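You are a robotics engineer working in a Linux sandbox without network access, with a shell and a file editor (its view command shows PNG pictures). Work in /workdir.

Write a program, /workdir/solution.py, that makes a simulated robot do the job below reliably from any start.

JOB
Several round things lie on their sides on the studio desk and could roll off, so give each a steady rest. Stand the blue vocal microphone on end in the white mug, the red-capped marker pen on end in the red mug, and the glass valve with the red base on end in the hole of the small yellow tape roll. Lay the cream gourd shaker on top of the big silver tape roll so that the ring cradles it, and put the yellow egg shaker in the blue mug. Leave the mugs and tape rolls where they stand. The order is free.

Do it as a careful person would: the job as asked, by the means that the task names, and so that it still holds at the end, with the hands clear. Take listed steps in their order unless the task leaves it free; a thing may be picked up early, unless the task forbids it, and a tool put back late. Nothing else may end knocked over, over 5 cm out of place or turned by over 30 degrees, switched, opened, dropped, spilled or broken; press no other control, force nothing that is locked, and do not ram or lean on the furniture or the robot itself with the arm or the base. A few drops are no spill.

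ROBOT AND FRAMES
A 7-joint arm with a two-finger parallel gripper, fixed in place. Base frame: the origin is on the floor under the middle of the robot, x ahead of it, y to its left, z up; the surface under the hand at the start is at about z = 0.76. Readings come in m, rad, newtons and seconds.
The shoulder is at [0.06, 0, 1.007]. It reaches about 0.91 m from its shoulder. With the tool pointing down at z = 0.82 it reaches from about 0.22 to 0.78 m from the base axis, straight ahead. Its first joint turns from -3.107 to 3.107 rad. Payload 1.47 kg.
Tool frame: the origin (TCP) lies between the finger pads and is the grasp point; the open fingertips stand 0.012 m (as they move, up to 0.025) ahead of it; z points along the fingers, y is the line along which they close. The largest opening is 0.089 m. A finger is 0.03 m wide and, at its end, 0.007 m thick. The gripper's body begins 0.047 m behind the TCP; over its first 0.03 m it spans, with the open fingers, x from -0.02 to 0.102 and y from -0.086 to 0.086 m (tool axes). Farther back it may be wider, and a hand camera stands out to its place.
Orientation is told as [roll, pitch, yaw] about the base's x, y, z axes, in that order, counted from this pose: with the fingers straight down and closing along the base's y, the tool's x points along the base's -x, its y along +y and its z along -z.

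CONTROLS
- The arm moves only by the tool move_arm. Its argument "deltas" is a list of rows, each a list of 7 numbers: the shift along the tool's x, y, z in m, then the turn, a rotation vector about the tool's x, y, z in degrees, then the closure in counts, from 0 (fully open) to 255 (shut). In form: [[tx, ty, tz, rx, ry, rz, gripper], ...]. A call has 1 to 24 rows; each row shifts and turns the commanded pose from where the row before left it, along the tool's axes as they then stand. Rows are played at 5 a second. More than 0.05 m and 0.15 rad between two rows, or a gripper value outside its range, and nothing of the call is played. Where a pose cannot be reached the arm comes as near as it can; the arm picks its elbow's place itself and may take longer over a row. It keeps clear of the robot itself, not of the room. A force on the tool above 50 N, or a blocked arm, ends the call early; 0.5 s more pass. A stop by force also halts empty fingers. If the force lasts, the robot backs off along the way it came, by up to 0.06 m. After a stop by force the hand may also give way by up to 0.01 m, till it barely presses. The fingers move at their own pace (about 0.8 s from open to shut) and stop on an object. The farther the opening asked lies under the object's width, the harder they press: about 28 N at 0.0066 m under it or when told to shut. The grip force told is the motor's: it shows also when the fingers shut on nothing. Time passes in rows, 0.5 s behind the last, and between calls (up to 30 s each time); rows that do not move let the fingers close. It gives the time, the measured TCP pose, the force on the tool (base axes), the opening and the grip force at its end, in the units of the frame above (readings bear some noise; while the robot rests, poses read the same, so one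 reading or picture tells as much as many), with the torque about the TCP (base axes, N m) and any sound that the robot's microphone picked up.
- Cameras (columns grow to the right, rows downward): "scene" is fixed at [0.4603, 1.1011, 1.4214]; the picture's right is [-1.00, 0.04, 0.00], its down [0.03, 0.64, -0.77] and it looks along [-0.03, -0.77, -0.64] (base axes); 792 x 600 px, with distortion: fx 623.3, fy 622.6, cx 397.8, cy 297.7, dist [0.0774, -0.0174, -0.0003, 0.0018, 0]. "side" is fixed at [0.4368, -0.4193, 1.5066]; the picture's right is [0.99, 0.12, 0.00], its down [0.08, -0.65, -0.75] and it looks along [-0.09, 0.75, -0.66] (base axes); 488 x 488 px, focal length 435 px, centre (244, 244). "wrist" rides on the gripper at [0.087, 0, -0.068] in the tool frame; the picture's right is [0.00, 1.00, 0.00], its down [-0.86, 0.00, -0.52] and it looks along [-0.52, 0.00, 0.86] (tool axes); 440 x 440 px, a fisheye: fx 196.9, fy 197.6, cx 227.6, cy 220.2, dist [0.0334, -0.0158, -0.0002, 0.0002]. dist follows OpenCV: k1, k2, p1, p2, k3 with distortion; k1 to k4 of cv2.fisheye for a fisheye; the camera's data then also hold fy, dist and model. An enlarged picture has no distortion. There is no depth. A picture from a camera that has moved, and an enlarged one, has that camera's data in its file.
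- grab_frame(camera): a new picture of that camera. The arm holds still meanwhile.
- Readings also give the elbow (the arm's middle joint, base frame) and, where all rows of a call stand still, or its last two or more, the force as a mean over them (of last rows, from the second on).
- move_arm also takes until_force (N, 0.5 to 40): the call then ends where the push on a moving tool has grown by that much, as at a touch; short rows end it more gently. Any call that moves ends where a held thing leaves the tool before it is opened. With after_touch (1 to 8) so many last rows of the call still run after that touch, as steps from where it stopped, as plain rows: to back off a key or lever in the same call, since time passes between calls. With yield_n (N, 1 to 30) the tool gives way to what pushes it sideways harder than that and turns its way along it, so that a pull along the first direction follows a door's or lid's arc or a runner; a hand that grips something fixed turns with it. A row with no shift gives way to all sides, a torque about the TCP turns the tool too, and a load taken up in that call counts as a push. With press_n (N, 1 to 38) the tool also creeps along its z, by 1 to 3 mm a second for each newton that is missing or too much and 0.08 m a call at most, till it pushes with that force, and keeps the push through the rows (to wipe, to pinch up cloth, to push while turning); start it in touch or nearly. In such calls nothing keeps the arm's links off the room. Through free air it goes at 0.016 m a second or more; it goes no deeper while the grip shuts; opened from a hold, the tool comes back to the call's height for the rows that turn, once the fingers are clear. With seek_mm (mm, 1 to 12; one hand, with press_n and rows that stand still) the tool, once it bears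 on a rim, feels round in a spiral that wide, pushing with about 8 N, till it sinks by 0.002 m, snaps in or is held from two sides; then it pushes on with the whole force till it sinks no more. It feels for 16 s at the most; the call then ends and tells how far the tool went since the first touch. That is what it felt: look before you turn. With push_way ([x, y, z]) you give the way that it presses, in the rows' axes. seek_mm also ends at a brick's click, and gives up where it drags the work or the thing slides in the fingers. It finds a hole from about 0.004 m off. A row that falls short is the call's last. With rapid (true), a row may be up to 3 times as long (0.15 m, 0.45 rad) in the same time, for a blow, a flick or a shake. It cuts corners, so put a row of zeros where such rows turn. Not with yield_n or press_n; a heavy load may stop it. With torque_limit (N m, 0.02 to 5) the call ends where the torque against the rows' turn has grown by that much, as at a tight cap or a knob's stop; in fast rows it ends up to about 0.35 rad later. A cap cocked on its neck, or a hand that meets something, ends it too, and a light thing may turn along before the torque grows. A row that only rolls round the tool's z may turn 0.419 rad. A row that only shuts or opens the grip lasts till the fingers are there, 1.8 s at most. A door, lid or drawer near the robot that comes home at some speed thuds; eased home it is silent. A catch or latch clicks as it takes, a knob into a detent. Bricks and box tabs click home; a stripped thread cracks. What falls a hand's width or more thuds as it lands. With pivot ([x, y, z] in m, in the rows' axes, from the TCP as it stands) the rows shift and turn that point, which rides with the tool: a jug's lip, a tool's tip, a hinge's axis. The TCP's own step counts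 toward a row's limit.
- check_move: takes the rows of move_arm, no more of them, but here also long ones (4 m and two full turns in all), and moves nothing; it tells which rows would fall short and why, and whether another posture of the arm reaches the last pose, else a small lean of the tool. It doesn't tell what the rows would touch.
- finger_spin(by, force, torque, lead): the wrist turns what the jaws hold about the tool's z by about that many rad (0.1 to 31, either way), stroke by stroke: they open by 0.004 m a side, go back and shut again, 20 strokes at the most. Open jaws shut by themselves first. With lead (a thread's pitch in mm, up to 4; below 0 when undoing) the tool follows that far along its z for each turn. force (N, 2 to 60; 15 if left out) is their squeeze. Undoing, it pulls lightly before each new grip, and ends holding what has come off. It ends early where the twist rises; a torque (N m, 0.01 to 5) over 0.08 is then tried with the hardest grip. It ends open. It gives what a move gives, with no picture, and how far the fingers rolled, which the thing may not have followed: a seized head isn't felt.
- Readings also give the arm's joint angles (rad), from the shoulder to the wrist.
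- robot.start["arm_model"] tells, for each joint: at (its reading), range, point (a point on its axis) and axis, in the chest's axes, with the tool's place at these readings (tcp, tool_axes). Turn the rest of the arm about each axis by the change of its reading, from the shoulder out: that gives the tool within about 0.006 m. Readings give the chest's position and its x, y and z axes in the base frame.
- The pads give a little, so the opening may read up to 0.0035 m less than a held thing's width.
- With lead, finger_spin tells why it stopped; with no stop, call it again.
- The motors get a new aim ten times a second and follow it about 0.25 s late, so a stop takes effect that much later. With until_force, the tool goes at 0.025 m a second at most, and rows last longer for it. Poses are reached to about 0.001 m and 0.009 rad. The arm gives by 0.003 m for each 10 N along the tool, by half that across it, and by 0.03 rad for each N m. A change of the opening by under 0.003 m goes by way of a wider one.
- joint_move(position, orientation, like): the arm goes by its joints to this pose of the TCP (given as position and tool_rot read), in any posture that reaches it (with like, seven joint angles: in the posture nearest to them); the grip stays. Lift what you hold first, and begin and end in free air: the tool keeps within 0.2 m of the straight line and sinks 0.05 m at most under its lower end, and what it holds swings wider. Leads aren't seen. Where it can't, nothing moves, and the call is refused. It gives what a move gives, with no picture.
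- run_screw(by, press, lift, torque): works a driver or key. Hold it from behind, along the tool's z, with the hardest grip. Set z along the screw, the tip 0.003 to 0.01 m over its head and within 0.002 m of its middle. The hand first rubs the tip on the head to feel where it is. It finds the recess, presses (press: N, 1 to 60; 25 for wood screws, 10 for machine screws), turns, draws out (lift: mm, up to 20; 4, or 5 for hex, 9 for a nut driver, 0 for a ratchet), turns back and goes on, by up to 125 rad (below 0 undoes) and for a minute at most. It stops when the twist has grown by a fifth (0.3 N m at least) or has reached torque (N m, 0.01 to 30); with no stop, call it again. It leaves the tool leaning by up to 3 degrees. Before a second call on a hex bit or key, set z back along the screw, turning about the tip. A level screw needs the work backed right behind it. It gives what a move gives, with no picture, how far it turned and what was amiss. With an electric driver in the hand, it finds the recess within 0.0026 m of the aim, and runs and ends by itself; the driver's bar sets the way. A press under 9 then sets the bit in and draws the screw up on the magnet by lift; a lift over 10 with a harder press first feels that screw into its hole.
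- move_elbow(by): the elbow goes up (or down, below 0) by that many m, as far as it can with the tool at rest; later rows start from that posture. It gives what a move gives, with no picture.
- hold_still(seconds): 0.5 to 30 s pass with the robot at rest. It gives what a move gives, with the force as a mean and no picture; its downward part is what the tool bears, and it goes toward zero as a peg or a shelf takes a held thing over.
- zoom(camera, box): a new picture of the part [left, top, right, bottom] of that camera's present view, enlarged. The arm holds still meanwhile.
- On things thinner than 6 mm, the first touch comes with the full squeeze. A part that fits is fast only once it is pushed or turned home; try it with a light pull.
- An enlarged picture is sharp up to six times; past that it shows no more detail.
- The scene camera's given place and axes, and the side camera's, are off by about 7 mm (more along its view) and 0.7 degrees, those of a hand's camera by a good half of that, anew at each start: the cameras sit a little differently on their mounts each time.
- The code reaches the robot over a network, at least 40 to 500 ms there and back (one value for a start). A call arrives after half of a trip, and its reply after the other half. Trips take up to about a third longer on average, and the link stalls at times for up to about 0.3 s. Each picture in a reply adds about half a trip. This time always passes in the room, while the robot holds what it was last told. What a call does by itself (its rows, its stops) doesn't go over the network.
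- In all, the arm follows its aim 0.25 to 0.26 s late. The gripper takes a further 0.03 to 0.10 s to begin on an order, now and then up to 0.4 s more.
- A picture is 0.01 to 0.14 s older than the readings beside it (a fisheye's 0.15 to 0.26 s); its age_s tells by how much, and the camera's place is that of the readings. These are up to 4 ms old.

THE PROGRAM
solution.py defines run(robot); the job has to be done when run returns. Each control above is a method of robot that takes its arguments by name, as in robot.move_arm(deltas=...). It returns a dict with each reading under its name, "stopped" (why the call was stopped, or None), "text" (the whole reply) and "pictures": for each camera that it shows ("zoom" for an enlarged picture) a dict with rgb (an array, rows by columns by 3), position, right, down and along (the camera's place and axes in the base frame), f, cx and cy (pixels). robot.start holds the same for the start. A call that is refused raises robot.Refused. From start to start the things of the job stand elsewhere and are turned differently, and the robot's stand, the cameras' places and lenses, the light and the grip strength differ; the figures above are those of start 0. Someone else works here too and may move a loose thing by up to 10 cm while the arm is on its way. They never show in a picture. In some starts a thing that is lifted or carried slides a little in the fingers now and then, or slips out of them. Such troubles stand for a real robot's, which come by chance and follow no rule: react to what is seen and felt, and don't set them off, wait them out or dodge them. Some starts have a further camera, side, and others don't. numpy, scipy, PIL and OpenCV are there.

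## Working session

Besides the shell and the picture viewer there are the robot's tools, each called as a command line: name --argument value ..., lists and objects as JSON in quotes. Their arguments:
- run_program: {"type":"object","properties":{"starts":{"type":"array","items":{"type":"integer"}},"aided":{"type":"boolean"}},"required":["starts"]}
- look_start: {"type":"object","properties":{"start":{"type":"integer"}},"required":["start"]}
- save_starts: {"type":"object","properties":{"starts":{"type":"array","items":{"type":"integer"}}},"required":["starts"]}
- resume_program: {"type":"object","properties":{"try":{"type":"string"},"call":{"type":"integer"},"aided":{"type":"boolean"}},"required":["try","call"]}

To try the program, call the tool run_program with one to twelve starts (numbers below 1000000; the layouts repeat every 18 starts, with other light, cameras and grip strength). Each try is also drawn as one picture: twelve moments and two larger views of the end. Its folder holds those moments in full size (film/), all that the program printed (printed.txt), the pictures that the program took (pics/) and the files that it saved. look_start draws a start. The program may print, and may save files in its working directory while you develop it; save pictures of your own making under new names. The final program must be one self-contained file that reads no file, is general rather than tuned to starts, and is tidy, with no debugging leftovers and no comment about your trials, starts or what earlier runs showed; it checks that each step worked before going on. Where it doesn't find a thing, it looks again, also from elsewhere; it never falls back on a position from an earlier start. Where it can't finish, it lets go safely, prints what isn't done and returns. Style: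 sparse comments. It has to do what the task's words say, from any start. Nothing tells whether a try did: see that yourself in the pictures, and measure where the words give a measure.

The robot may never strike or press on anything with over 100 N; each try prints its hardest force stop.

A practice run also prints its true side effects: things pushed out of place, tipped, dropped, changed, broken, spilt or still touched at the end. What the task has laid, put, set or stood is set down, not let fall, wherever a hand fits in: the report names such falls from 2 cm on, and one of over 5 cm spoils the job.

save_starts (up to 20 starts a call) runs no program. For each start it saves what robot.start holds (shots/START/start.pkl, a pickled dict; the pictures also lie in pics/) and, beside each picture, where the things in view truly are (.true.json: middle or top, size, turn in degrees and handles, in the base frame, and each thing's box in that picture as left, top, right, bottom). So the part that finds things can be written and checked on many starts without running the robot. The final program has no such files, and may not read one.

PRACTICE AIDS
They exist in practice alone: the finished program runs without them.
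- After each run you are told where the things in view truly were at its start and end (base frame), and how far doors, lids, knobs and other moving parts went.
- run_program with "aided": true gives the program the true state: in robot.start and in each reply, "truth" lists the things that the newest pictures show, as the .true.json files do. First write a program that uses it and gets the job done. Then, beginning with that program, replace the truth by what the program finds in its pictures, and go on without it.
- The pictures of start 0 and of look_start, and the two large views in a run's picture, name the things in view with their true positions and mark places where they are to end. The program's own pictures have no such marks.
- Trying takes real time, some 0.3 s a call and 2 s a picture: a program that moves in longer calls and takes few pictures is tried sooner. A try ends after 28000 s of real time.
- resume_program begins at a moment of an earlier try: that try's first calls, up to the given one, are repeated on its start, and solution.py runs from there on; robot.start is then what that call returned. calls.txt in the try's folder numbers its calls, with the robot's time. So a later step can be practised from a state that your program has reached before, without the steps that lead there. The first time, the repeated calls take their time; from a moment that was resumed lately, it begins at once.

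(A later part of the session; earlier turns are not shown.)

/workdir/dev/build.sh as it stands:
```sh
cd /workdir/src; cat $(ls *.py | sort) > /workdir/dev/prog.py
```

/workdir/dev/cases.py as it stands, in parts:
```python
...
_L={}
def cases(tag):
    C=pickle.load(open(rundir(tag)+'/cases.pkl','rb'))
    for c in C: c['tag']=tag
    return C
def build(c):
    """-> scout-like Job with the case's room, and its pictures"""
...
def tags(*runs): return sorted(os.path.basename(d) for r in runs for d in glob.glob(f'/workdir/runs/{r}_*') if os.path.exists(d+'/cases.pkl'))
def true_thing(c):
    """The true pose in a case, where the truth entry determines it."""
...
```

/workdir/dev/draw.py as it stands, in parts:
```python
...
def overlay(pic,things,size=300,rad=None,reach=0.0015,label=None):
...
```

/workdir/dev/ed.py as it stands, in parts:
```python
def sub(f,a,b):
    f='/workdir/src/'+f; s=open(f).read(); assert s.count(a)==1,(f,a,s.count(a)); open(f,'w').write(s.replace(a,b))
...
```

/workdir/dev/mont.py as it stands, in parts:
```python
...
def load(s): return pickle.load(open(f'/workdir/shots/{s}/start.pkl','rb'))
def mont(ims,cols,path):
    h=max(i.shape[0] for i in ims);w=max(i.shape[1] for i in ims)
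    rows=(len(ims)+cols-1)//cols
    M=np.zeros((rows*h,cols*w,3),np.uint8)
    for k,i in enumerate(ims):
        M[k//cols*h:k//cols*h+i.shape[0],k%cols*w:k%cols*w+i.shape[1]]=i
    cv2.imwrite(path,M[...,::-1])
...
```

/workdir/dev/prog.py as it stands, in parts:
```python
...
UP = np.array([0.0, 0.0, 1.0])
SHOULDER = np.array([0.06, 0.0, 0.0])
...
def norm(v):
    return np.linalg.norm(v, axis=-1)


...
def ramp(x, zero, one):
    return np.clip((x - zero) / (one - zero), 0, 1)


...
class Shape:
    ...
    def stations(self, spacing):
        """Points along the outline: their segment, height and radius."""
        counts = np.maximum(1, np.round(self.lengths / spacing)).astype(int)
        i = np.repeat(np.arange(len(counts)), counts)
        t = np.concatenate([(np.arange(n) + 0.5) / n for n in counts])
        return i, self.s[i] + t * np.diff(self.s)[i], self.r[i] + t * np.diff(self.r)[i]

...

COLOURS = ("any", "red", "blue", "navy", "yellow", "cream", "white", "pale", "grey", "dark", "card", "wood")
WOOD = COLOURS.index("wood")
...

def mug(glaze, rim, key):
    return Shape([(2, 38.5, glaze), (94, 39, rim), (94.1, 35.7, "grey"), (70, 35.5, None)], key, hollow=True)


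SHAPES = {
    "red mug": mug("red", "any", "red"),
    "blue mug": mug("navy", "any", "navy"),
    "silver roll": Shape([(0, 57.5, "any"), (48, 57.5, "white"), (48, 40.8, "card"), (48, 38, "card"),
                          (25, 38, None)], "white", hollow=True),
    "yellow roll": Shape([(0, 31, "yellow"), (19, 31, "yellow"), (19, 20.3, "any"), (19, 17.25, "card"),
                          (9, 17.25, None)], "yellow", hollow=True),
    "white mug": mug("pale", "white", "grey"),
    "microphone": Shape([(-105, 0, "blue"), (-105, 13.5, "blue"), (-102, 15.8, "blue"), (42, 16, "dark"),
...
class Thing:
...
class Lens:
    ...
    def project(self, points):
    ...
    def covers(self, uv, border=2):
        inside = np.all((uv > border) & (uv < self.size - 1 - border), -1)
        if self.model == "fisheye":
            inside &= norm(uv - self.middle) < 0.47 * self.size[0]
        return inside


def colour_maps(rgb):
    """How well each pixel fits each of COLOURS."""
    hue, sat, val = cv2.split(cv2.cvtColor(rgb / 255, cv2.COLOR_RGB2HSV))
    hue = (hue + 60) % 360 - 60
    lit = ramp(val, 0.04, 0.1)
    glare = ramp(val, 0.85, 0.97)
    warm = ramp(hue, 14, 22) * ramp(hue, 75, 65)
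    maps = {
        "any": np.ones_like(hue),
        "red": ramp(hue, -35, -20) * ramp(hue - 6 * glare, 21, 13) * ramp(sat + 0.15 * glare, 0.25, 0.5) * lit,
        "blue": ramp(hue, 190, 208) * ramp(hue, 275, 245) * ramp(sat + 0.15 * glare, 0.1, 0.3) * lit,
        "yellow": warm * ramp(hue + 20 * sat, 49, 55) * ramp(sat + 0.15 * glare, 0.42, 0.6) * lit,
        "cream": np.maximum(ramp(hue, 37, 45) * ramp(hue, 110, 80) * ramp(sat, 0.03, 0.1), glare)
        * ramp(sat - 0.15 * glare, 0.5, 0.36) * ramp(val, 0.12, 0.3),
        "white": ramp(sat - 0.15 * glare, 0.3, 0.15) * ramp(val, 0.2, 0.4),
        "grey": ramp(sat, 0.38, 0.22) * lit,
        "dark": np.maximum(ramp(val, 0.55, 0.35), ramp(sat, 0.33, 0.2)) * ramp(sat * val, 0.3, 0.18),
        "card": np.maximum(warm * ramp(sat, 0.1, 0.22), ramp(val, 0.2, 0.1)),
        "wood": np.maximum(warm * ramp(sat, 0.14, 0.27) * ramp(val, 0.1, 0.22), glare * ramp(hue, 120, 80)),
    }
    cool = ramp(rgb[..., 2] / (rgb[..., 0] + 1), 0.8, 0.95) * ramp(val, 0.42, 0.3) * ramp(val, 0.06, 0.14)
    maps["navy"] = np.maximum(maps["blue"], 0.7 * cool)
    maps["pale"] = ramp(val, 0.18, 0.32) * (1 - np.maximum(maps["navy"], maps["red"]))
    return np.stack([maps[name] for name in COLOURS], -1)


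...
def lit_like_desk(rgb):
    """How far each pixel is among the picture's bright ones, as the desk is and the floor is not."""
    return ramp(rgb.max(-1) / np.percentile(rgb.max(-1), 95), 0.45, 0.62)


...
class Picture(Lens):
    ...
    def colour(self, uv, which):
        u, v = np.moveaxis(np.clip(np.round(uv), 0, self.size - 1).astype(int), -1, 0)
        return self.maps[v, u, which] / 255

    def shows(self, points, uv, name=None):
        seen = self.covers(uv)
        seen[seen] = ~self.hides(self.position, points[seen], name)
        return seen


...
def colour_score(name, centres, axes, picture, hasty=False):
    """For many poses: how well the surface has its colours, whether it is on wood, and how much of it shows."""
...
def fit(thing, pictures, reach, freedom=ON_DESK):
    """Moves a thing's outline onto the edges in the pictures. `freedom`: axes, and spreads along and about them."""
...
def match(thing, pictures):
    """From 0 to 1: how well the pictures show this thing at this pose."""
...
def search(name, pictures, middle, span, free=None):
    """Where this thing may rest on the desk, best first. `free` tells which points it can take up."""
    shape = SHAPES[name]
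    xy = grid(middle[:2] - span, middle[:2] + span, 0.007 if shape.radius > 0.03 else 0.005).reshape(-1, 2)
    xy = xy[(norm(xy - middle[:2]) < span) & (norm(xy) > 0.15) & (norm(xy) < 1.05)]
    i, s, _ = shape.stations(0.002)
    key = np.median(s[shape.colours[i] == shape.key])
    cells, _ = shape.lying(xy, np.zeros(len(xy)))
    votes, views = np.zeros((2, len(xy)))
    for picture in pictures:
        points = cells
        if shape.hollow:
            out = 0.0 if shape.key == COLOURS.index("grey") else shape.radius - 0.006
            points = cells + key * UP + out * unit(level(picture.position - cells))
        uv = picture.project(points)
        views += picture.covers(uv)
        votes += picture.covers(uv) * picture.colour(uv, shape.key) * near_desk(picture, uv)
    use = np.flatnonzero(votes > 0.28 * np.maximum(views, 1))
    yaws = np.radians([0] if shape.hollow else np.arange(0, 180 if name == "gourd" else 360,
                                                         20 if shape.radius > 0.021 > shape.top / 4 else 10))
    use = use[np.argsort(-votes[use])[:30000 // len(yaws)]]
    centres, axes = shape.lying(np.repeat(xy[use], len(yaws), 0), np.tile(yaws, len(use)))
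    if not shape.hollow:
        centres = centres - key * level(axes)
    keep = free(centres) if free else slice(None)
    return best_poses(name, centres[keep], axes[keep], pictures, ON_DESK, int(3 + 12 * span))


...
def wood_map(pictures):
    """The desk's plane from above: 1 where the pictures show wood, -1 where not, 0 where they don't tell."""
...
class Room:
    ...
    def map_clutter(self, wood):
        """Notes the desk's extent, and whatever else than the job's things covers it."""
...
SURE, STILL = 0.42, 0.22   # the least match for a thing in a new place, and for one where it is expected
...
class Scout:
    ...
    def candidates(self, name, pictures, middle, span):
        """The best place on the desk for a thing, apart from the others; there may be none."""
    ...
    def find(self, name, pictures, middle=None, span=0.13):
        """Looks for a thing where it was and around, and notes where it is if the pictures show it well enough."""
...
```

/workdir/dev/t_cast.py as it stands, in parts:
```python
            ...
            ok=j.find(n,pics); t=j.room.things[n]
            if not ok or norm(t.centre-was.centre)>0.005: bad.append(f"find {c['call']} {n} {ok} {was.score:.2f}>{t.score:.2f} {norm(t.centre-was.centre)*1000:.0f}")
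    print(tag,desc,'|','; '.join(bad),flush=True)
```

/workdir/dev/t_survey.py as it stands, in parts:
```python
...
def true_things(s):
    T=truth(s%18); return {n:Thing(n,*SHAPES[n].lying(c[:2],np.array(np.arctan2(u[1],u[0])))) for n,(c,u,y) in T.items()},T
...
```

```bash
cd /workdir; export OPENBLAS_NUM_THREADS=1; cat > dev/surv.py <<'E'
import sys,gc,time; sys.path.insert(0,'/workdir/dev')
from cases import *; import cases as CS
from t_survey import true_things
def surveys(pattern='',side=False):
    for f in sorted(glob.glob(f'/workdir/v/surv/*{pattern}*.pkl')):
        tag=os.path.basename(f)[:-4]; c,L,lamp=pickle.load(open(f,'rb')); CS._L.clear(); CS._L[tag]=L; gc.collect()
        job,pics=build(c); pics=[p for p in pics if side or p.label!='side']
        yield tag,job,pics,true_things(int(tag.split('start')[1]))[0]
E
cat > /tmp/c.py <<'E'
import sys; sys.path.insert(0,'/workdir/dev')
from surv import *
for tag,job,pics,T in surveys():
    th=fit(T['white mug'],pics,0.008); sh=th.shape
    i,s,_=sh.stations(0.002); key=np.median(s[sh.colours[i]==sh.key]); out=[]; v=[]
    for p in pics:
        P=th.centre[None]+key*UP; uv=p.project(P); u,w=np.clip(uv[0].round().astype(int),0,p.size-1)
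        if p.covers(uv)[0]: v.append(p.colour(uv,sh.key)[0])
        if p.shows(P,uv,'white mug')[0]:
            h=cv2.cvtColor(p.rgb[w:w+1,u:u+1]/255,cv2.COLOR_RGB2HSV)[0,0]
            out.append(f"{p.label[0]} s{h[1]:.2f} v{h[2]:.2f} c{colour_score('white mug',th.centre[None],th.axis[None],p)[0][0]:.2f}")
    print(tag,int(tag.split('start')[1])%18,f'{th.score:.2f} vote {np.mean(v):.2f} |',' | '.join(out))
E
python /tmp/c.py | sort -k5 -n | head -24
```

```text
028_start144 0 0.47 vote 0.00 | w s0.40 v0.47 c0.29 | s s0.43 v0.26 c0.27
021_start73 1 0.58 vote 0.38 | w s0.37 v0.46 c0.11 | w s0.38 v0.24 c0.17 | w s0.31 v0.47 c0.19 | s s0.02 v0.46 c0.90
027_start141 15 0.65 vote 0.40 | w s0.35 v0.40 c0.63 | s s0.03 v0.43 c0.81
020_start57 3 0.65 vote 0.50 | w s0.20 v0.53 c0.91 | w s0.42 v0.22 c0.79 | w s0.39 v0.35 c0.24 | s s0.03 v0.51 c0.82
028_start149 5 0.63 vote 0.52 | w s0.38 v0.36 c0.09 | s s0.04 v0.55 c0.97
023_start105 15 0.64 vote 0.58 | w s0.26 v0.35 c0.66 | s s0.06 v0.41 c0.83
027_start139 13 0.67 vote 0.58 | w s0.33 v0.39 c0.63 | w s0.33 v0.26 c0.41 | w s0.27 v0.36 c0.56 | s s0.06 v0.44 c0.92
027_start133 7 0.71 vote 0.59 | w s0.35 v0.33 c0.35 | s s0.04 v0.44 c0.94
028_start152 8 0.61 vote 0.61 | w s0.25 v0.37 c0.61 | s s0.02 v0.57 c0.73
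027_start134 8 0.57 vote 0.62 | w s0.34 v0.61 c0.38 | s s0.13 v0.29 c0.87
027_start138 12 0.67 vote 0.62 | w s0.24 v0.27 c0.79 | w s0.29 v0.23 c0.56 | s s0.03 v0.44 c0.93
020_start63 9 0.60 vote 0.63 | w s0.24 v0.36 c0.73 | s s0.02 v0.38 c0.61
021_start94 4 0.71 vote 0.65 | w s0.25 v0.43 c0.58 | w s0.14 v0.61 c0.92 | s s0.26 v0.20 c0.62
021_start77 5 0.54 vote 0.66 | w s0.22 v0.37 c0.81 | s s0.08 v0.12 c0.42
027_start136 10 0.66 vote 0.67 | w s0.21 v0.33 c0.66 | s s0.05 v0.47 c0.86
028_start131 5 0.72 vote 0.72 | w s0.23 v0.35 c0.91 | s s0.06 v0.22 c0.75
028_start147 3 0.68 vote 0.72 | w s0.21 v0.18 c0.72 | w s0.24 v0.29 c0.38 | s s0.03 v0.36 c0.89
023_start101 11 0.64 vote 0.73 | w s0.20 v0.26 c0.79 | w s0.24 v0.37 c0.75 | s s0.02 v0.45 c0.74
024_start101 11 0.64 vote 0.73 | w s0.20 v0.26 c0.79 | w s0.24 v0.37 c0.75 | s s0.02 v0.45 c0.74
023_start112 4 0.73 vote 0.75 | w s0.06 v0.56 c0.71 | w s0.18 v0.30 c0.55 | s s0.03 v0.39 c0.94
024_start112 4 0.73 vote 0.75 | w s0.06 v0.55 c0.63 | w s0.16 v0.32 c0.57 | s s0.03 v0.39 c0.94
025_start112 4 0.72 vote 0.75 | w s0.05 v0.56 c0.68 | w s0.17 v0.31 c0.57 | s s0.03 v0.39 c0.94
026_start112 4 0.75 vote 0.75 | w s0.06 v0.54 c0.78 | w s0.16 v0.31 c0.55 | s s0.03 v0.39 c0.95
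026_start130 4 0.77 vote 0.78 | w s0.07 v0.49 c0.96 | w s0.20 v0.34 c0.65 | w s0.36 v0.13 c0.34 | s s0.08 v0.52 c0.89
```

```bash
cd /workdir; export OPENBLAS_NUM_THREADS=1; cat > dev/t_find.py <<'E'
"""Whole-desk search for a thing in each cached survey: true score, best rival, and whether it is found."""
import sys; sys.path.insert(0,'/workdir/dev')
from surv import *
names=sys.argv[1].split(','); pat=sys.argv[2] if len(sys.argv)>2 else ''
R={n:[] for n in names}; t0=time.time(); seen=set()
for tag,job,pics,T in surveys(pat):
    if tag[4:] in seen: continue
    seen.add(tag[4:])
    job.room.things={n:(fit(t,pics,0.006) if n in names else t) for n,t in T.items()}; job.lost=set()
    job.room.map_clutter(wood_map(pics))
    for n in names:
        th=job.room.things.pop(n); L=[]
        ss=prog.search
        def sr(*a): L[:]=ss(*a); return L
        prog.search=sr; job.candidates(n,pics,SHOULDER,1.05); prog.search=ss
        job.room.things[n]=th
        good=[t.score for t in L if norm(t.centre-th.centre)<0.012]; bad=[t.score for t in L if norm(t.centre-th.centre)>0.04]
        R[n].append((tag,th.score,max(good,default=0),max(bad,default=0)))
for n,r in R.items():
    a=np.array([x[1:] for x in r]); print(n,len(a),'true mean %.3f min %.2f'%(a[:,0].mean(),a[:,0].min()),'rival max %.2f'%a[:,2].max(),'missed',[(x[0][4:],*np.round(x[1:],2).tolist()) for x in r if x[2]<max(SURE,x[3])])
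print(f'{time.time()-t0:.0f}s')
E
python dev/t_find.py 'white mug,blue mug,red mug,microphone' > /tmp/base.txt &
sleep 8; cat dev/ed.py; python - <<'E'
import sys; sys.path.insert(0,'/workdir/dev')
from ed import *
sub(C,'''"grey": ramp(sat, 0.38, 0.22) * lit,''','''"grey": ramp(sat + 0.17 * lit_like_desk(rgb), 0.55, 0.39) * lit,   # in the shade it takes on the wood's tint''')
E
sh dev/build.sh; python dev/t_find.py 'white mug,blue mug,red mug,microphone' > /tmp/A.txt; wait; cat /tmp/base.txt /tmp/A.txt
```

```text
def sub(f,a,b):
    f='/workdir/src/'+f; s=open(f).read(); assert s.count(a)==1,(f,a,s.count(a)); open(f,'w').write(s.replace(a,b))
def cut(f,start,end,new):
    """replaces from `start` up to (not including) `end`"""
    f='/workdir/src/'+f; s=open(f).read(); assert s.count(start)==1,(f,start,s.count(start)); i=s.index(start); j=s.index(end,i+1) if end else len(s); open(f,'w').write(s[:i]+new+s[j:])
B,C,D,E,F,G,H,J='b_shapes.py c_vision.py d_room.py e_body.py f_plan.py g_arm.py h_eyes.py i_job.py'.split()
white mug 58 true mean 0.656 min 0.47 rival max 0.42 missed [('start144', 0.47, 0.0, 0.37)]
blue mug 58 true mean 0.533 min 0.30 rival max 0.26 missed [('start73', 0.41, 0.41, 0.22), ('start135', 0.3, 0.33, 0.12), ('start145', 0.4, 0.4, 0.26), ('start149', 0.41, 0.41, 0.11)]
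red mug 58 true mean 0.601 min 0.46 rival max 0.22 missed []
microphone 58 true mean 0.738 min 0.52 rival max 0.44 missed []
257s
white mug 58 true mean 0.633 min 0.49 rival max 0.42 missed [('start144', 0.59, 0.0, 0.36)]
blue mug 58 true mean 0.533 min 0.30 rival max 0.33 missed [('start135', 0.3, 0.33, 0.24), ('start145', 0.4, 0.4, 0.26), ('start149', 0.4, 0.41, 0.13)]
red mug 58 true mean 0.616 min 0.47 rival max 0.00 missed []
microphone 58 true mean 0.777 min 0.58 rival max 0.45 missed [('start108', 0.63, 0.0, 0.26)]
284s
```

```bash
cd /workdir; export OPENBLAS_NUM_THREADS=1; python - <<'E'
import sys; sys.path.insert(0,'/workdir/dev')
from ed import *
sub(C,'''"grey": ramp(sat + 0.17 * lit_like_desk(rgb), 0.55, 0.39) * lit,   # in the shade it takes on the wood's tint''','''"grey": ramp(sat, 0.38, 0.22) * lit,''')
E
sh dev/build.sh
cat > dev/t_rank.py <<'E'
"""Rank of the true pose among the promising ones in a whole-desk search."""
import sys; sys.path.insert(0,'/workdir/dev')
from surv import *
names=sys.argv[1].split(',') if sys.argv[1]!='all' else list(SHAPES); pat=sys.argv[2] if len(sys.argv)>2 else ''
R={n:[] for n in names}; t0=time.time(); seen=set(); bp=prog.best_poses; ft=prog.fit
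for tag,job,pics,T in surveys(pat):
    if tag[4:] in seen: continue
    seen.add(tag[4:])
    job.room.things={n:(fit(t,pics,0.006) if n in names else t) for n,t in T.items()}; job.lost=set()
    job.room.map_clutter(wood_map(pics))
    for n in names:
        th=job.room.things.pop(n); L=[]
        prog.best_poses=lambda *a:bp(*a[:-1],60); prog.fit=lambda t,*a:(L.append(t),t)[1]
        job.candidates(n,pics,SHOULDER,1.05); prog.fit=ft
        job.room.things[n]=th
        k=[i for i,t in enumerate(L) if norm(t.centre-th.centre)<0.016 and (n=='egg' or (abs(t.axis@th.axis) if n=='gourd' else t.axis@th.axis)>0.9)]
        R[n].append((k[0] if k else 99,int(tag[9:])))
for n,r in R.items(): print(n,'first',sum(x[0]==0 for x in r),sorted(r)[::-1][:10])
print(f'{time.time()-t0:.0f}s')
E
python dev/t_rank.py all > /tmp/base.txt &
sleep 8; python - <<'E'
import sys; sys.path.insert(0,'/workdir/dev')
from ed import *
sub(C,'''    maps["navy"] =''','''    maps["lining"] = (ramp(sat + 0.17 * lit_like_desk(rgb), 0.55, 0.39) * lit   # in the shade, the wood tints it
                      * (1 - 0.7 * ramp(val / np.percentile(val, 95), 0.75, 0.95)))
    maps["navy"] =''')
sub(B,'"grey", "dark", "card"','"grey", "lining", "dark", "card"')
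sub(B,'(94.1, 35.7, "grey")','(94.1, 35.7, inside)')
sub(B,'def mug(glaze, rim, key)','def mug(glaze, rim, inside, key)')
sub(B,'mug("red", "any", "red")','mug("red", "any", "grey", "red")')
sub(B,'mug("navy", "any", "navy")','mug("navy", "any", "grey", "navy")')
sub(B,'mug("pale", "white", "grey")','mug("pale", "white", "lining", "lining")')
sub(C,'COLOURS.index("grey")','COLOURS.index("lining")')
E
sh dev/build.sh; python dev/t_rank.py 'white mug'; wait; cat /tmp/base.txt
```

```text
white mug first 57 [(1, 134), (0, 152), (0, 151), (0, 150), (0, 149), (0, 148), (0, 147), (0, 146), (0, 145), (0, 144)]
144s
red mug first 58 [(0, 152), (0, 151), (0, 150), (0, 149), (0, 148), (0, 147), (0, 146), (0, 145), (0, 144), (0, 143)]
blue mug first 56 [(9, 145), (1, 85), (0, 152), (0, 151), (0, 150), (0, 149), (0, 148), (0, 147), (0, 146), (0, 144)]
silver roll first 57 [(1, 84), (0, 152), (0, 151), (0, 150), (0, 149), (0, 148), (0, 147), (0, 146), (0, 145), (0, 144)]
yellow roll first 58 [(0, 152), (0, 151), (0, 150), (0, 149), (0, 148), (0, 147), (0, 146), (0, 145), (0, 144), (0, 143)]
white mug first 51 [(99, 144), (3, 146), (3, 133), (2, 134), (2, 64), (1, 84), (1, 73), (0, 152), (0, 151), (0, 150)]
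microphone first 58 [(0, 152), (0, 151), (0, 150), (0, 149), (0, 148), (0, 147), (0, 146), (0, 145), (0, 144), (0, 143)]
gourd first 55 [(99, 120), (2, 149), (1, 103), (0, 152), (0, 151), (0, 150), (0, 148), (0, 147), (0, 146), (0, 145)]
egg first 58 [(0, 152), (0, 151), (0, 150), (0, 149), (0, 148), (0, 147), (0, 146), (0, 145), (0, 144), (0, 143)]
pen first 58 [(0, 152), (0, 151), (0, 150), (0, 149), (0, 148), (0, 147), (0, 146), (0, 145), (0, 144), (0, 143)]
valve first 57 [(1, 75), (0, 152), (0, 151), (0, 150), (0, 149), (0, 148), (0, 147), (0, 146), (0, 145), (0, 144)]
462s
```

```bash
cd /workdir; export OPENBLAS_NUM_THREADS=1; grep -n "lining" src/*.py; python dev/t_find.py 'white mug,gourd' > /tmp/B.txt &
cat > /tmp/d.py <<'E'
import sys; sys.path.insert(0,'/workdir/dev')
from surv import *
ims=[]
for pat,n in (('start120','gourd'),('028_start135','blue mug'),('start145','blue mug')):
    tag,job,pics,T=next(surveys(pat))
    f=fit(T[n],pics,0.006); print(tag,n,round(f.score,2))
    for p in pics:
        col,od,seen=colour_score(f.name,f.centre[None],f.axis[None],p)
        ims.append(overlay(p,[f],280,label=f'{p.label} m{match(f,[p]):.2f} c{col[0]:.2f} d{od[0]:.2f} s{seen[0]:.2f}'))
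mont(ims,4,'/workdir/v/a.png')
E
python /tmp/d.py; wait; cat /tmp/B.txt
```

```text
src/b_shapes.py:40:COLOURS = ("any", "red", "blue", "navy", "yellow", "cream", "white", "pale", "grey", "lining", "dark", "card", "wood")
src/b_shapes.py:56:    "white mug": mug("pale", "white", "lining", "lining"),
src/c_vision.py:64:    maps["lining"] = (ramp(sat + 0.17 * lit_like_desk(rgb), 0.55, 0.39) * lit   # in the shade, the wood tints it
src/c_vision.py:350:            out = 0.0 if shape.key == COLOURS.index("lining") else shape.radius - 0.006
026_start120 gourd 0.6
028_start135 blue mug 0.28
028_start145 blue mug 0.4
white mug 58 true mean 0.638 min 0.51 rival max 0.35 missed []
gourd 58 true mean 0.652 min 0.54 rival max 0.36 missed []
185s
```

View /workdir/v/a.png

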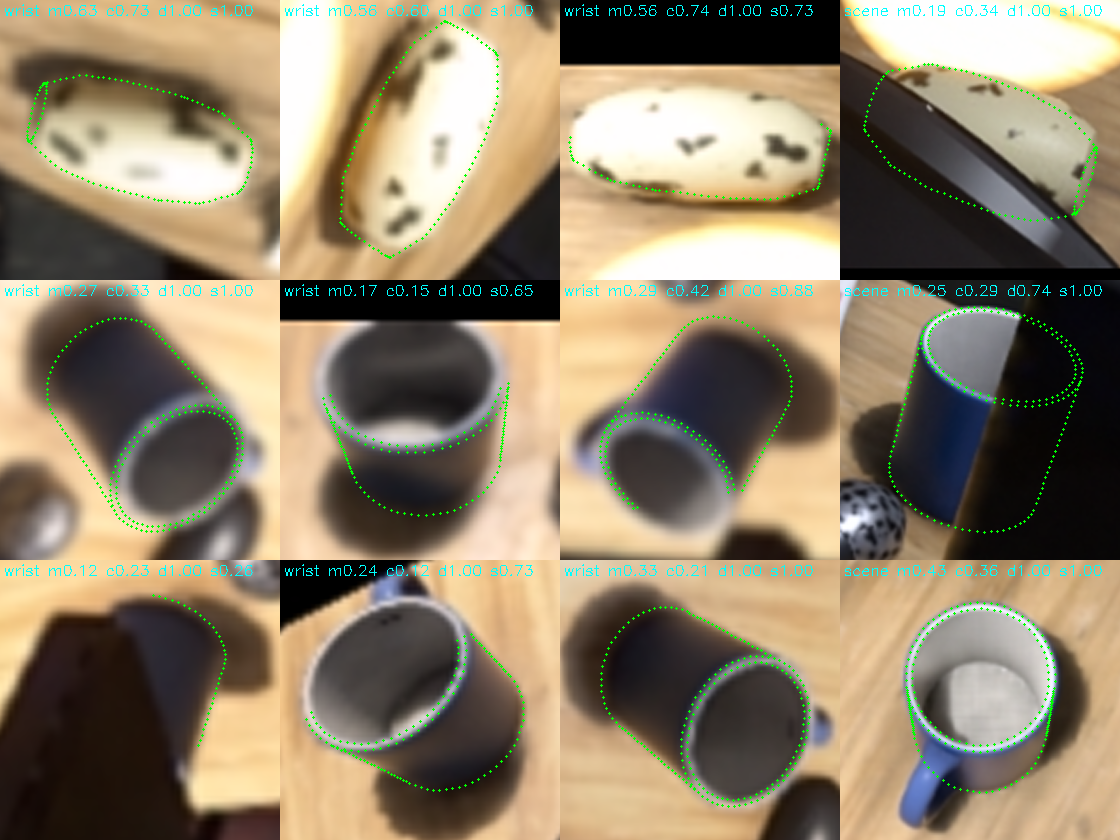

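```bash
cd /workdir; export OPENBLAS_NUM_THREADS=1; cat > dev/t_later.py <<'E'
"""Replays the later finds of some things with the present source."""
import sys,gc; sys.path.insert(0,'/workdir/dev')
from cases import *; import cases as CS
names=sys.argv[1].split(','); A=[]
for tag in tags(*sys.argv[2:]):
    CS._L.clear(); gc.collect()
    for c in cases(tag):
        if c['call']<=16 or not c['res'] or c['kind']!='find' or c['name'] not in names: continue
        j,pics=build(c); n=c['name']; was=Thing(*c['thing'])
        ok=j.find(n,pics); t=j.room.things[n]; A.append((was.score,t.score))
        if not ok or norm(t.centre-was.centre)>0.003 or t.score<was.score-0.12: print(tag,f"find {c['call']} {n} {ok} {was.score:.2f}>{t.score:.2f} {norm(t.centre-was.centre)*1000:.0f}",[p.label for p in pics])
A=np.array(A); print(len(A),A.mean(0),A.min(0))
E
python dev/t_later.py 'white mug' 023 026 027 028
```

```text
40 [0.5101992  0.50651349] [0.22867681 0.26913082]
```

```bash
cd /workdir; grep -n "gourd" runs/028_start143/dbg.txt | cut -c1-200 | head -30; echo; grep -n "gourd" runs/028_start150/dbg.txt | cut -c1-200 | head -30; echo; grep -n "valve" runs/028_start135/dbg.txt | cut -c1-220 | head -20
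```

```text
9: 10   12.2s cpu   9 find gourd n4 True 0.60 at [698.0, 157.0] err[-3.0, 4.0, -0.0] yaw 5/4 elev 0/tilt0 z[0.76, 0.83]
14:    silver roll 0.69; yellow roll 0.75; white mug 0.74; red mug 0.58; blue mug 0.61; microphone 0.73; gourd 0.60; egg 0.93; pen 0.75; valve 0.66 handles [(20, 17.0), (16, 17.0), (16, 14.0)]
26: 46   83.0s cpu  25 choose gourd final cost0.8 tilt16 pitch0 s1 w89 [0.4, 0.8, -0.0, 1.1, -0.3, 1.3, 0.4]
27: 49   84.1s cpu  26 find gourd n2 True 0.51 at [620.0, 176.0] err[-81.0, 23.0, -0.0] yaw 91/4 elev 0/tilt0 z[0.76, 0.83]
28: 52   94.1s cpu  31 choose gourd final cost0.0 tilt10 pitch10 s2 w89 [0.4, 0.6, 0.0, 1.6, -0.2, 1.1, -1.1]
29: 55   95.2s cpu  31 find gourd n2 True 0.52 at [702.0, 155.0] err[1.0, 2.0, -0.0] yaw 4/4 elev -0/tilt0 z[0.76, 0.83]
30: 57  106.2s cpu  38 choose gourd final cost0.8 tilt16 pitch0 s1 w89 [0.4, 0.9, -0.0, 1.0, -0.3, 1.3, 0.4]
31: 60  107.3s cpu  38 find gourd n2 True 0.52 at [622.0, 179.0] err[-79.0, 26.0, 0.0] yaw 88/4 elev -0/tilt0 z[0.76, 0.83]
32: 63  117.7s cpu  44 choose gourd final cost0.0 tilt10 pitch10 s2 w89 [0.4, 0.6, 0.0, 1.5, -0.2, 1.1, -1.1]
33: 66  118.8s cpu  44 find gourd n2 True 0.60 at [699.0, 156.0] err[-2.0, 3.0, -0.0] yaw 4/4 elev -0/tilt0 z[0.76, 0.83]
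34: 66  118.8s cpu  44 pick_up TROUBLE the gourd does not stay put
36: 72  134.7s cpu  51 choose gourd final cost0.8 tilt16 pitch0 s1 w89 [0.4, 0.9, -0.0, 1.1, -0.3, 1.3, 0.4]
37: 75  135.8s cpu  51 find gourd n2 True 0.39 at [700.0, 154.0] err[-1.0, 1.0, -0.0] yaw 6/4 elev -0/tilt0 z[0.76, 0.83]
38: 80  145.9s cpu  52 picked gourd w75.4 [-1.1, -0.0, 3.7]
40: 86  153.8s cpu  53 gauge gourd 0.44 [0.45, 0.29] moved [0.5, -0.4, 0.9] 1.9deg err[-0.0, 1.0, -1.0] yaw -12/-12 elev 2/tilt1 z[0.839, 0.91] w75.4
46: 98  168.3s cpu  55 at_rest gourd n2 True True 0.49 off[3.0, -2.0, 80.0] err[-1.0, 1.0, -1.0] yaw 168/-11 elev -5/tilt4 z[0.802, 0.881]

8: 10   12.9s cpu   9 find gourd n4 True 0.71 at [786.0, 85.0] err[3.0, -2.0, 0.0] yaw 45/-135 elev -0/tilt0 z[0.76, 0.83]
13:    red mug 0.64; silver roll 0.74; yellow roll 0.79; white mug 0.71; blue mug 0.46; microphone 0.77; gourd 0.71; egg 0.89; pen 0.77; valve 0.60 handles [(-136, -135.0), (112, 113.0), (92, 92.0)]
26: 49   90.5s cpu  22 choose gourd final cost2.1 tilt33 pitch10 s2 w89 [0.3, 1.0, -0.0, 1.0, -0.6, 1.2, -0.2]
27: 52   91.7s cpu  23 find gourd n2 False 0.71 at [786.0, 85.0] err[93.0, -30.0, 0.0] yaw 45/-172 elev -0/tilt0 z[0.76, 0.83]
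28: 54   91.7s cpu  24 find gourd n2 False 0.71 at [786.0, 85.0] err[93.0, -30.0, 0.0] yaw 45/-172 elev -0/tilt0 z[0.76, 0.83]
29: 54   91.7s cpu  24 pick_up TROUBLE the gourd is gone from its place
31: 69  113.7s cpu  26 find gourd n3 True 0.53 at [694.0, 116.0] err[1.0, 1.0, -0.0] yaw 8/-172 elev -0/tilt0 z[0.76, 0.83]
32: 69  113.7s cpu  27 examine gourd [698.0, 114.0, 795.0] True 0.53 err[1.0, 1.0, -0.0] yaw 8/-172 elev -0/tilt0 z[0.76, 0.83]
33: 69  113.7s cpu  27 sought ('gourd',) True
34: 71  129.2s cpu  35 choose gourd final cost1.1 tilt24 pitch-0 s1 w89 [0.4, 0.8, -0.0, 1.2, -0.4, 1.3, 0.4]
35: 74  130.4s cpu  35 find gourd n2 True 0.43 at [692.0, 116.0] err[-1.0, 1.0, 0.0] yaw 8/-172 elev 0/tilt0 z[0.76, 0.83]
36: 79  140.5s cpu  35 picked gourd w73.0 [-1.3, 0.0, 6.0]
78:201  324.7s cpu  59 find gourd n3 True 0.52 at [675.0, 87.0] err[3.0, -1.0, 0.0] yaw -7/170 elev -0/tilt45 z[0.745, 0.845]
79:201  324.7s cpu  61 examine gourd [675.0, 87.0, 795.0] True 0.52 err[3.0, -1.0, 0.0] yaw -7/170 elev -0/tilt45 z[0.745, 0.845]
80:201  324.7s cpu  61 sought ('gourd',) True
81:204  343.1s cpu  70 choose gourd final cost1.4 tilt32 pitch0 s-1 w89 [0.4, 0.9, -0.0, 1.0, -0.5, 1.5, 0.6]
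82:207  344.4s cpu  70 find gourd n2 True 0.51 at [670.0, 85.0] err[-2.0, -3.0, 0.0] yaw -9/170 elev -0/tilt45 z[0.745, 0.845]
83:211  354.3s cpu  70 picked gourd w73.4 [0.6, -0.0, 5.9]
85:216  359.6s cpu  71 gauge gourd 0.56 [0.54, 0.55] moved [1.8, 0.4, -3.5] 1.1deg err[2.0, 0.0, 3.0] yaw 72/-108 elev 1/tilt96 z[0.836, 0.914] w73.4
91:228  374.7s cpu  72 at_rest gourd n2 True True 0.55 off[-3.0, -4.0, 84.0] err[2.0, -1.0, 2.0] yaw 73/-108 elev -1/tilt90 z[0.803, 0.88]

12: 10   13.9s cpu  12 find valve n4 True 0.53 at [396.0, 393.0] err[1.0, -3.0, 0.0] yaw 88/90 elev 0/tilt0 z[0.76, 0.791]
17:    red mug 0.60; silver roll 0.71; white mug 0.76; yellow roll 0.51; microphone 0.65; gourd 0.68; egg 0.88; pen 0.66; valve 0.53; blue mug 0.49 handles [(56, 56.0), (76, 78.0), (44, 45.0)]
81:173  303.0s cpu  62 choose valve final cost0.0 tilt30 pitch30 s23 w55 [1.0, 0.9, -0.0, 1.1, -0.2, 1.6, -0.5]
82:176  304.2s cpu  62 find valve n2 True 0.59 at [396.0, 395.0] err[1.0, -1.0, 0.0] yaw 89/90 elev 0/tilt0 z[0.76, 0.791]
83:180  312.4s cpu  62 picked valve w30.6 [-12.1, 0.0, 25.2]
85:186  319.6s cpu  62 gauge valve 0.55 [0.58, 0.48] moved [1.3, 0.1, 0.2] 4.6deg err[-6.0, 9.0, -0.0] yaw -60/-56 elev 85/tilt101 z[0.798, 0.897] w30.6
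92:196  330.7s cpu  64 gauge valve 0.74 [0.75, 0.73] moved [4.9, 0.1, 8.4] 16.0deg err[-0.0, 1.0, 0.0] yaw 120/-56 elev 75/tilt105 z[0.797, 0.897] w30.6
93:196  330.7s cpu  64 stow TROUBLE the valve has slid in the fingers
95:203  340.0s cpu  64 gauge valve 0.68 [0.62, 0.71] moved [0.1, -0.3, 1.1] 0.6deg err[0.0, -0.0, 1.0] yaw -71/-71 elev 1/tilt12 z[0.806, 0.845] w30.3
100:212  353.4s cpu  65 find valve n2 True 0.63 at [383.0, 441.0] err[1.0, -0.0, 0.0] yaw -71/-72 elev 0/tilt0 z[0.76, 0.791]
102:217  364.3s cpu  67 choose valve final cost0.0 tilt40 pitch40 s23 w55 [0.7, 0.3, -0.0, 2.2, 1.1, 0.8, -2.1]
103:220  365.5s cpu  67 find valve n2 True 0.65 at [382.0, 441.0] err[0.0, 0.0, 0.0] yaw -72/-72 elev 0/tilt0 z[0.76, 0.791]
105:224  374.1s cpu  67 picked valve w30.6 [8.4, 0.0, 25.7]
107:230  380.8s cpu  68 gauge valve 0.57 [0.47, 0.61] moved [1.5, 0.2, -0.6] 0.4deg err[-1.0, 1.0, -1.0] yaw -175/-48 elev 90/tilt89 z[0.799, 0.894] w30.6
113:246  399.7s cpu  71 at_rest valve n3 True True 0.63 off[-0.0, -0.0, 48.0] err[-1.0, 0.0, 1.0] yaw 120/-48 elev 90/tilt90 z[0.76, 0.855]
115:255  410.7s cpu  73 at_rest valve n3 True True 0.64 off[-1.0, 0.0, 47.0] err[-1.0, 0.0, 0.0] yaw 159/-48 elev 89/tilt90 z[0.76, 0.855]
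```

```bash
cd /workdir; export OPENBLAS_NUM_THREADS=1; cat > /tmp/e.py <<'E'
import sys; sys.path.insert(0,'/workdir/dev')
from cases import *
ims=[]
for tag,call in (('028_start143',49),('028_start150',52)):
    c=[c for c in cases(tag) if c['call']==call and c['name']=='gourd'][0]; job,pics=build(c); th=Thing(*c['thing']); tr=fit(true_thing(c),pics,0.004)
    for p in pics:
        for t in (th,tr):
            col,od,seen=colour_score(t.name,t.centre[None],t.axis[None],p)
            ims.append(overlay(p,[t],300,label=f'{p.label} m{match(t,[p]):.2f} c{col[0]:.2f} d{od[0]:.2f} s{seen[0]:.2f}'))
    if call==49: ims+=[cv2.resize(p.rgb.astype(np.uint8),(300,300)) for p in pics]*2
mont(ims,4,'/workdir/v/a.png')
E
python /tmp/e.py
```

```text
(no output)
```

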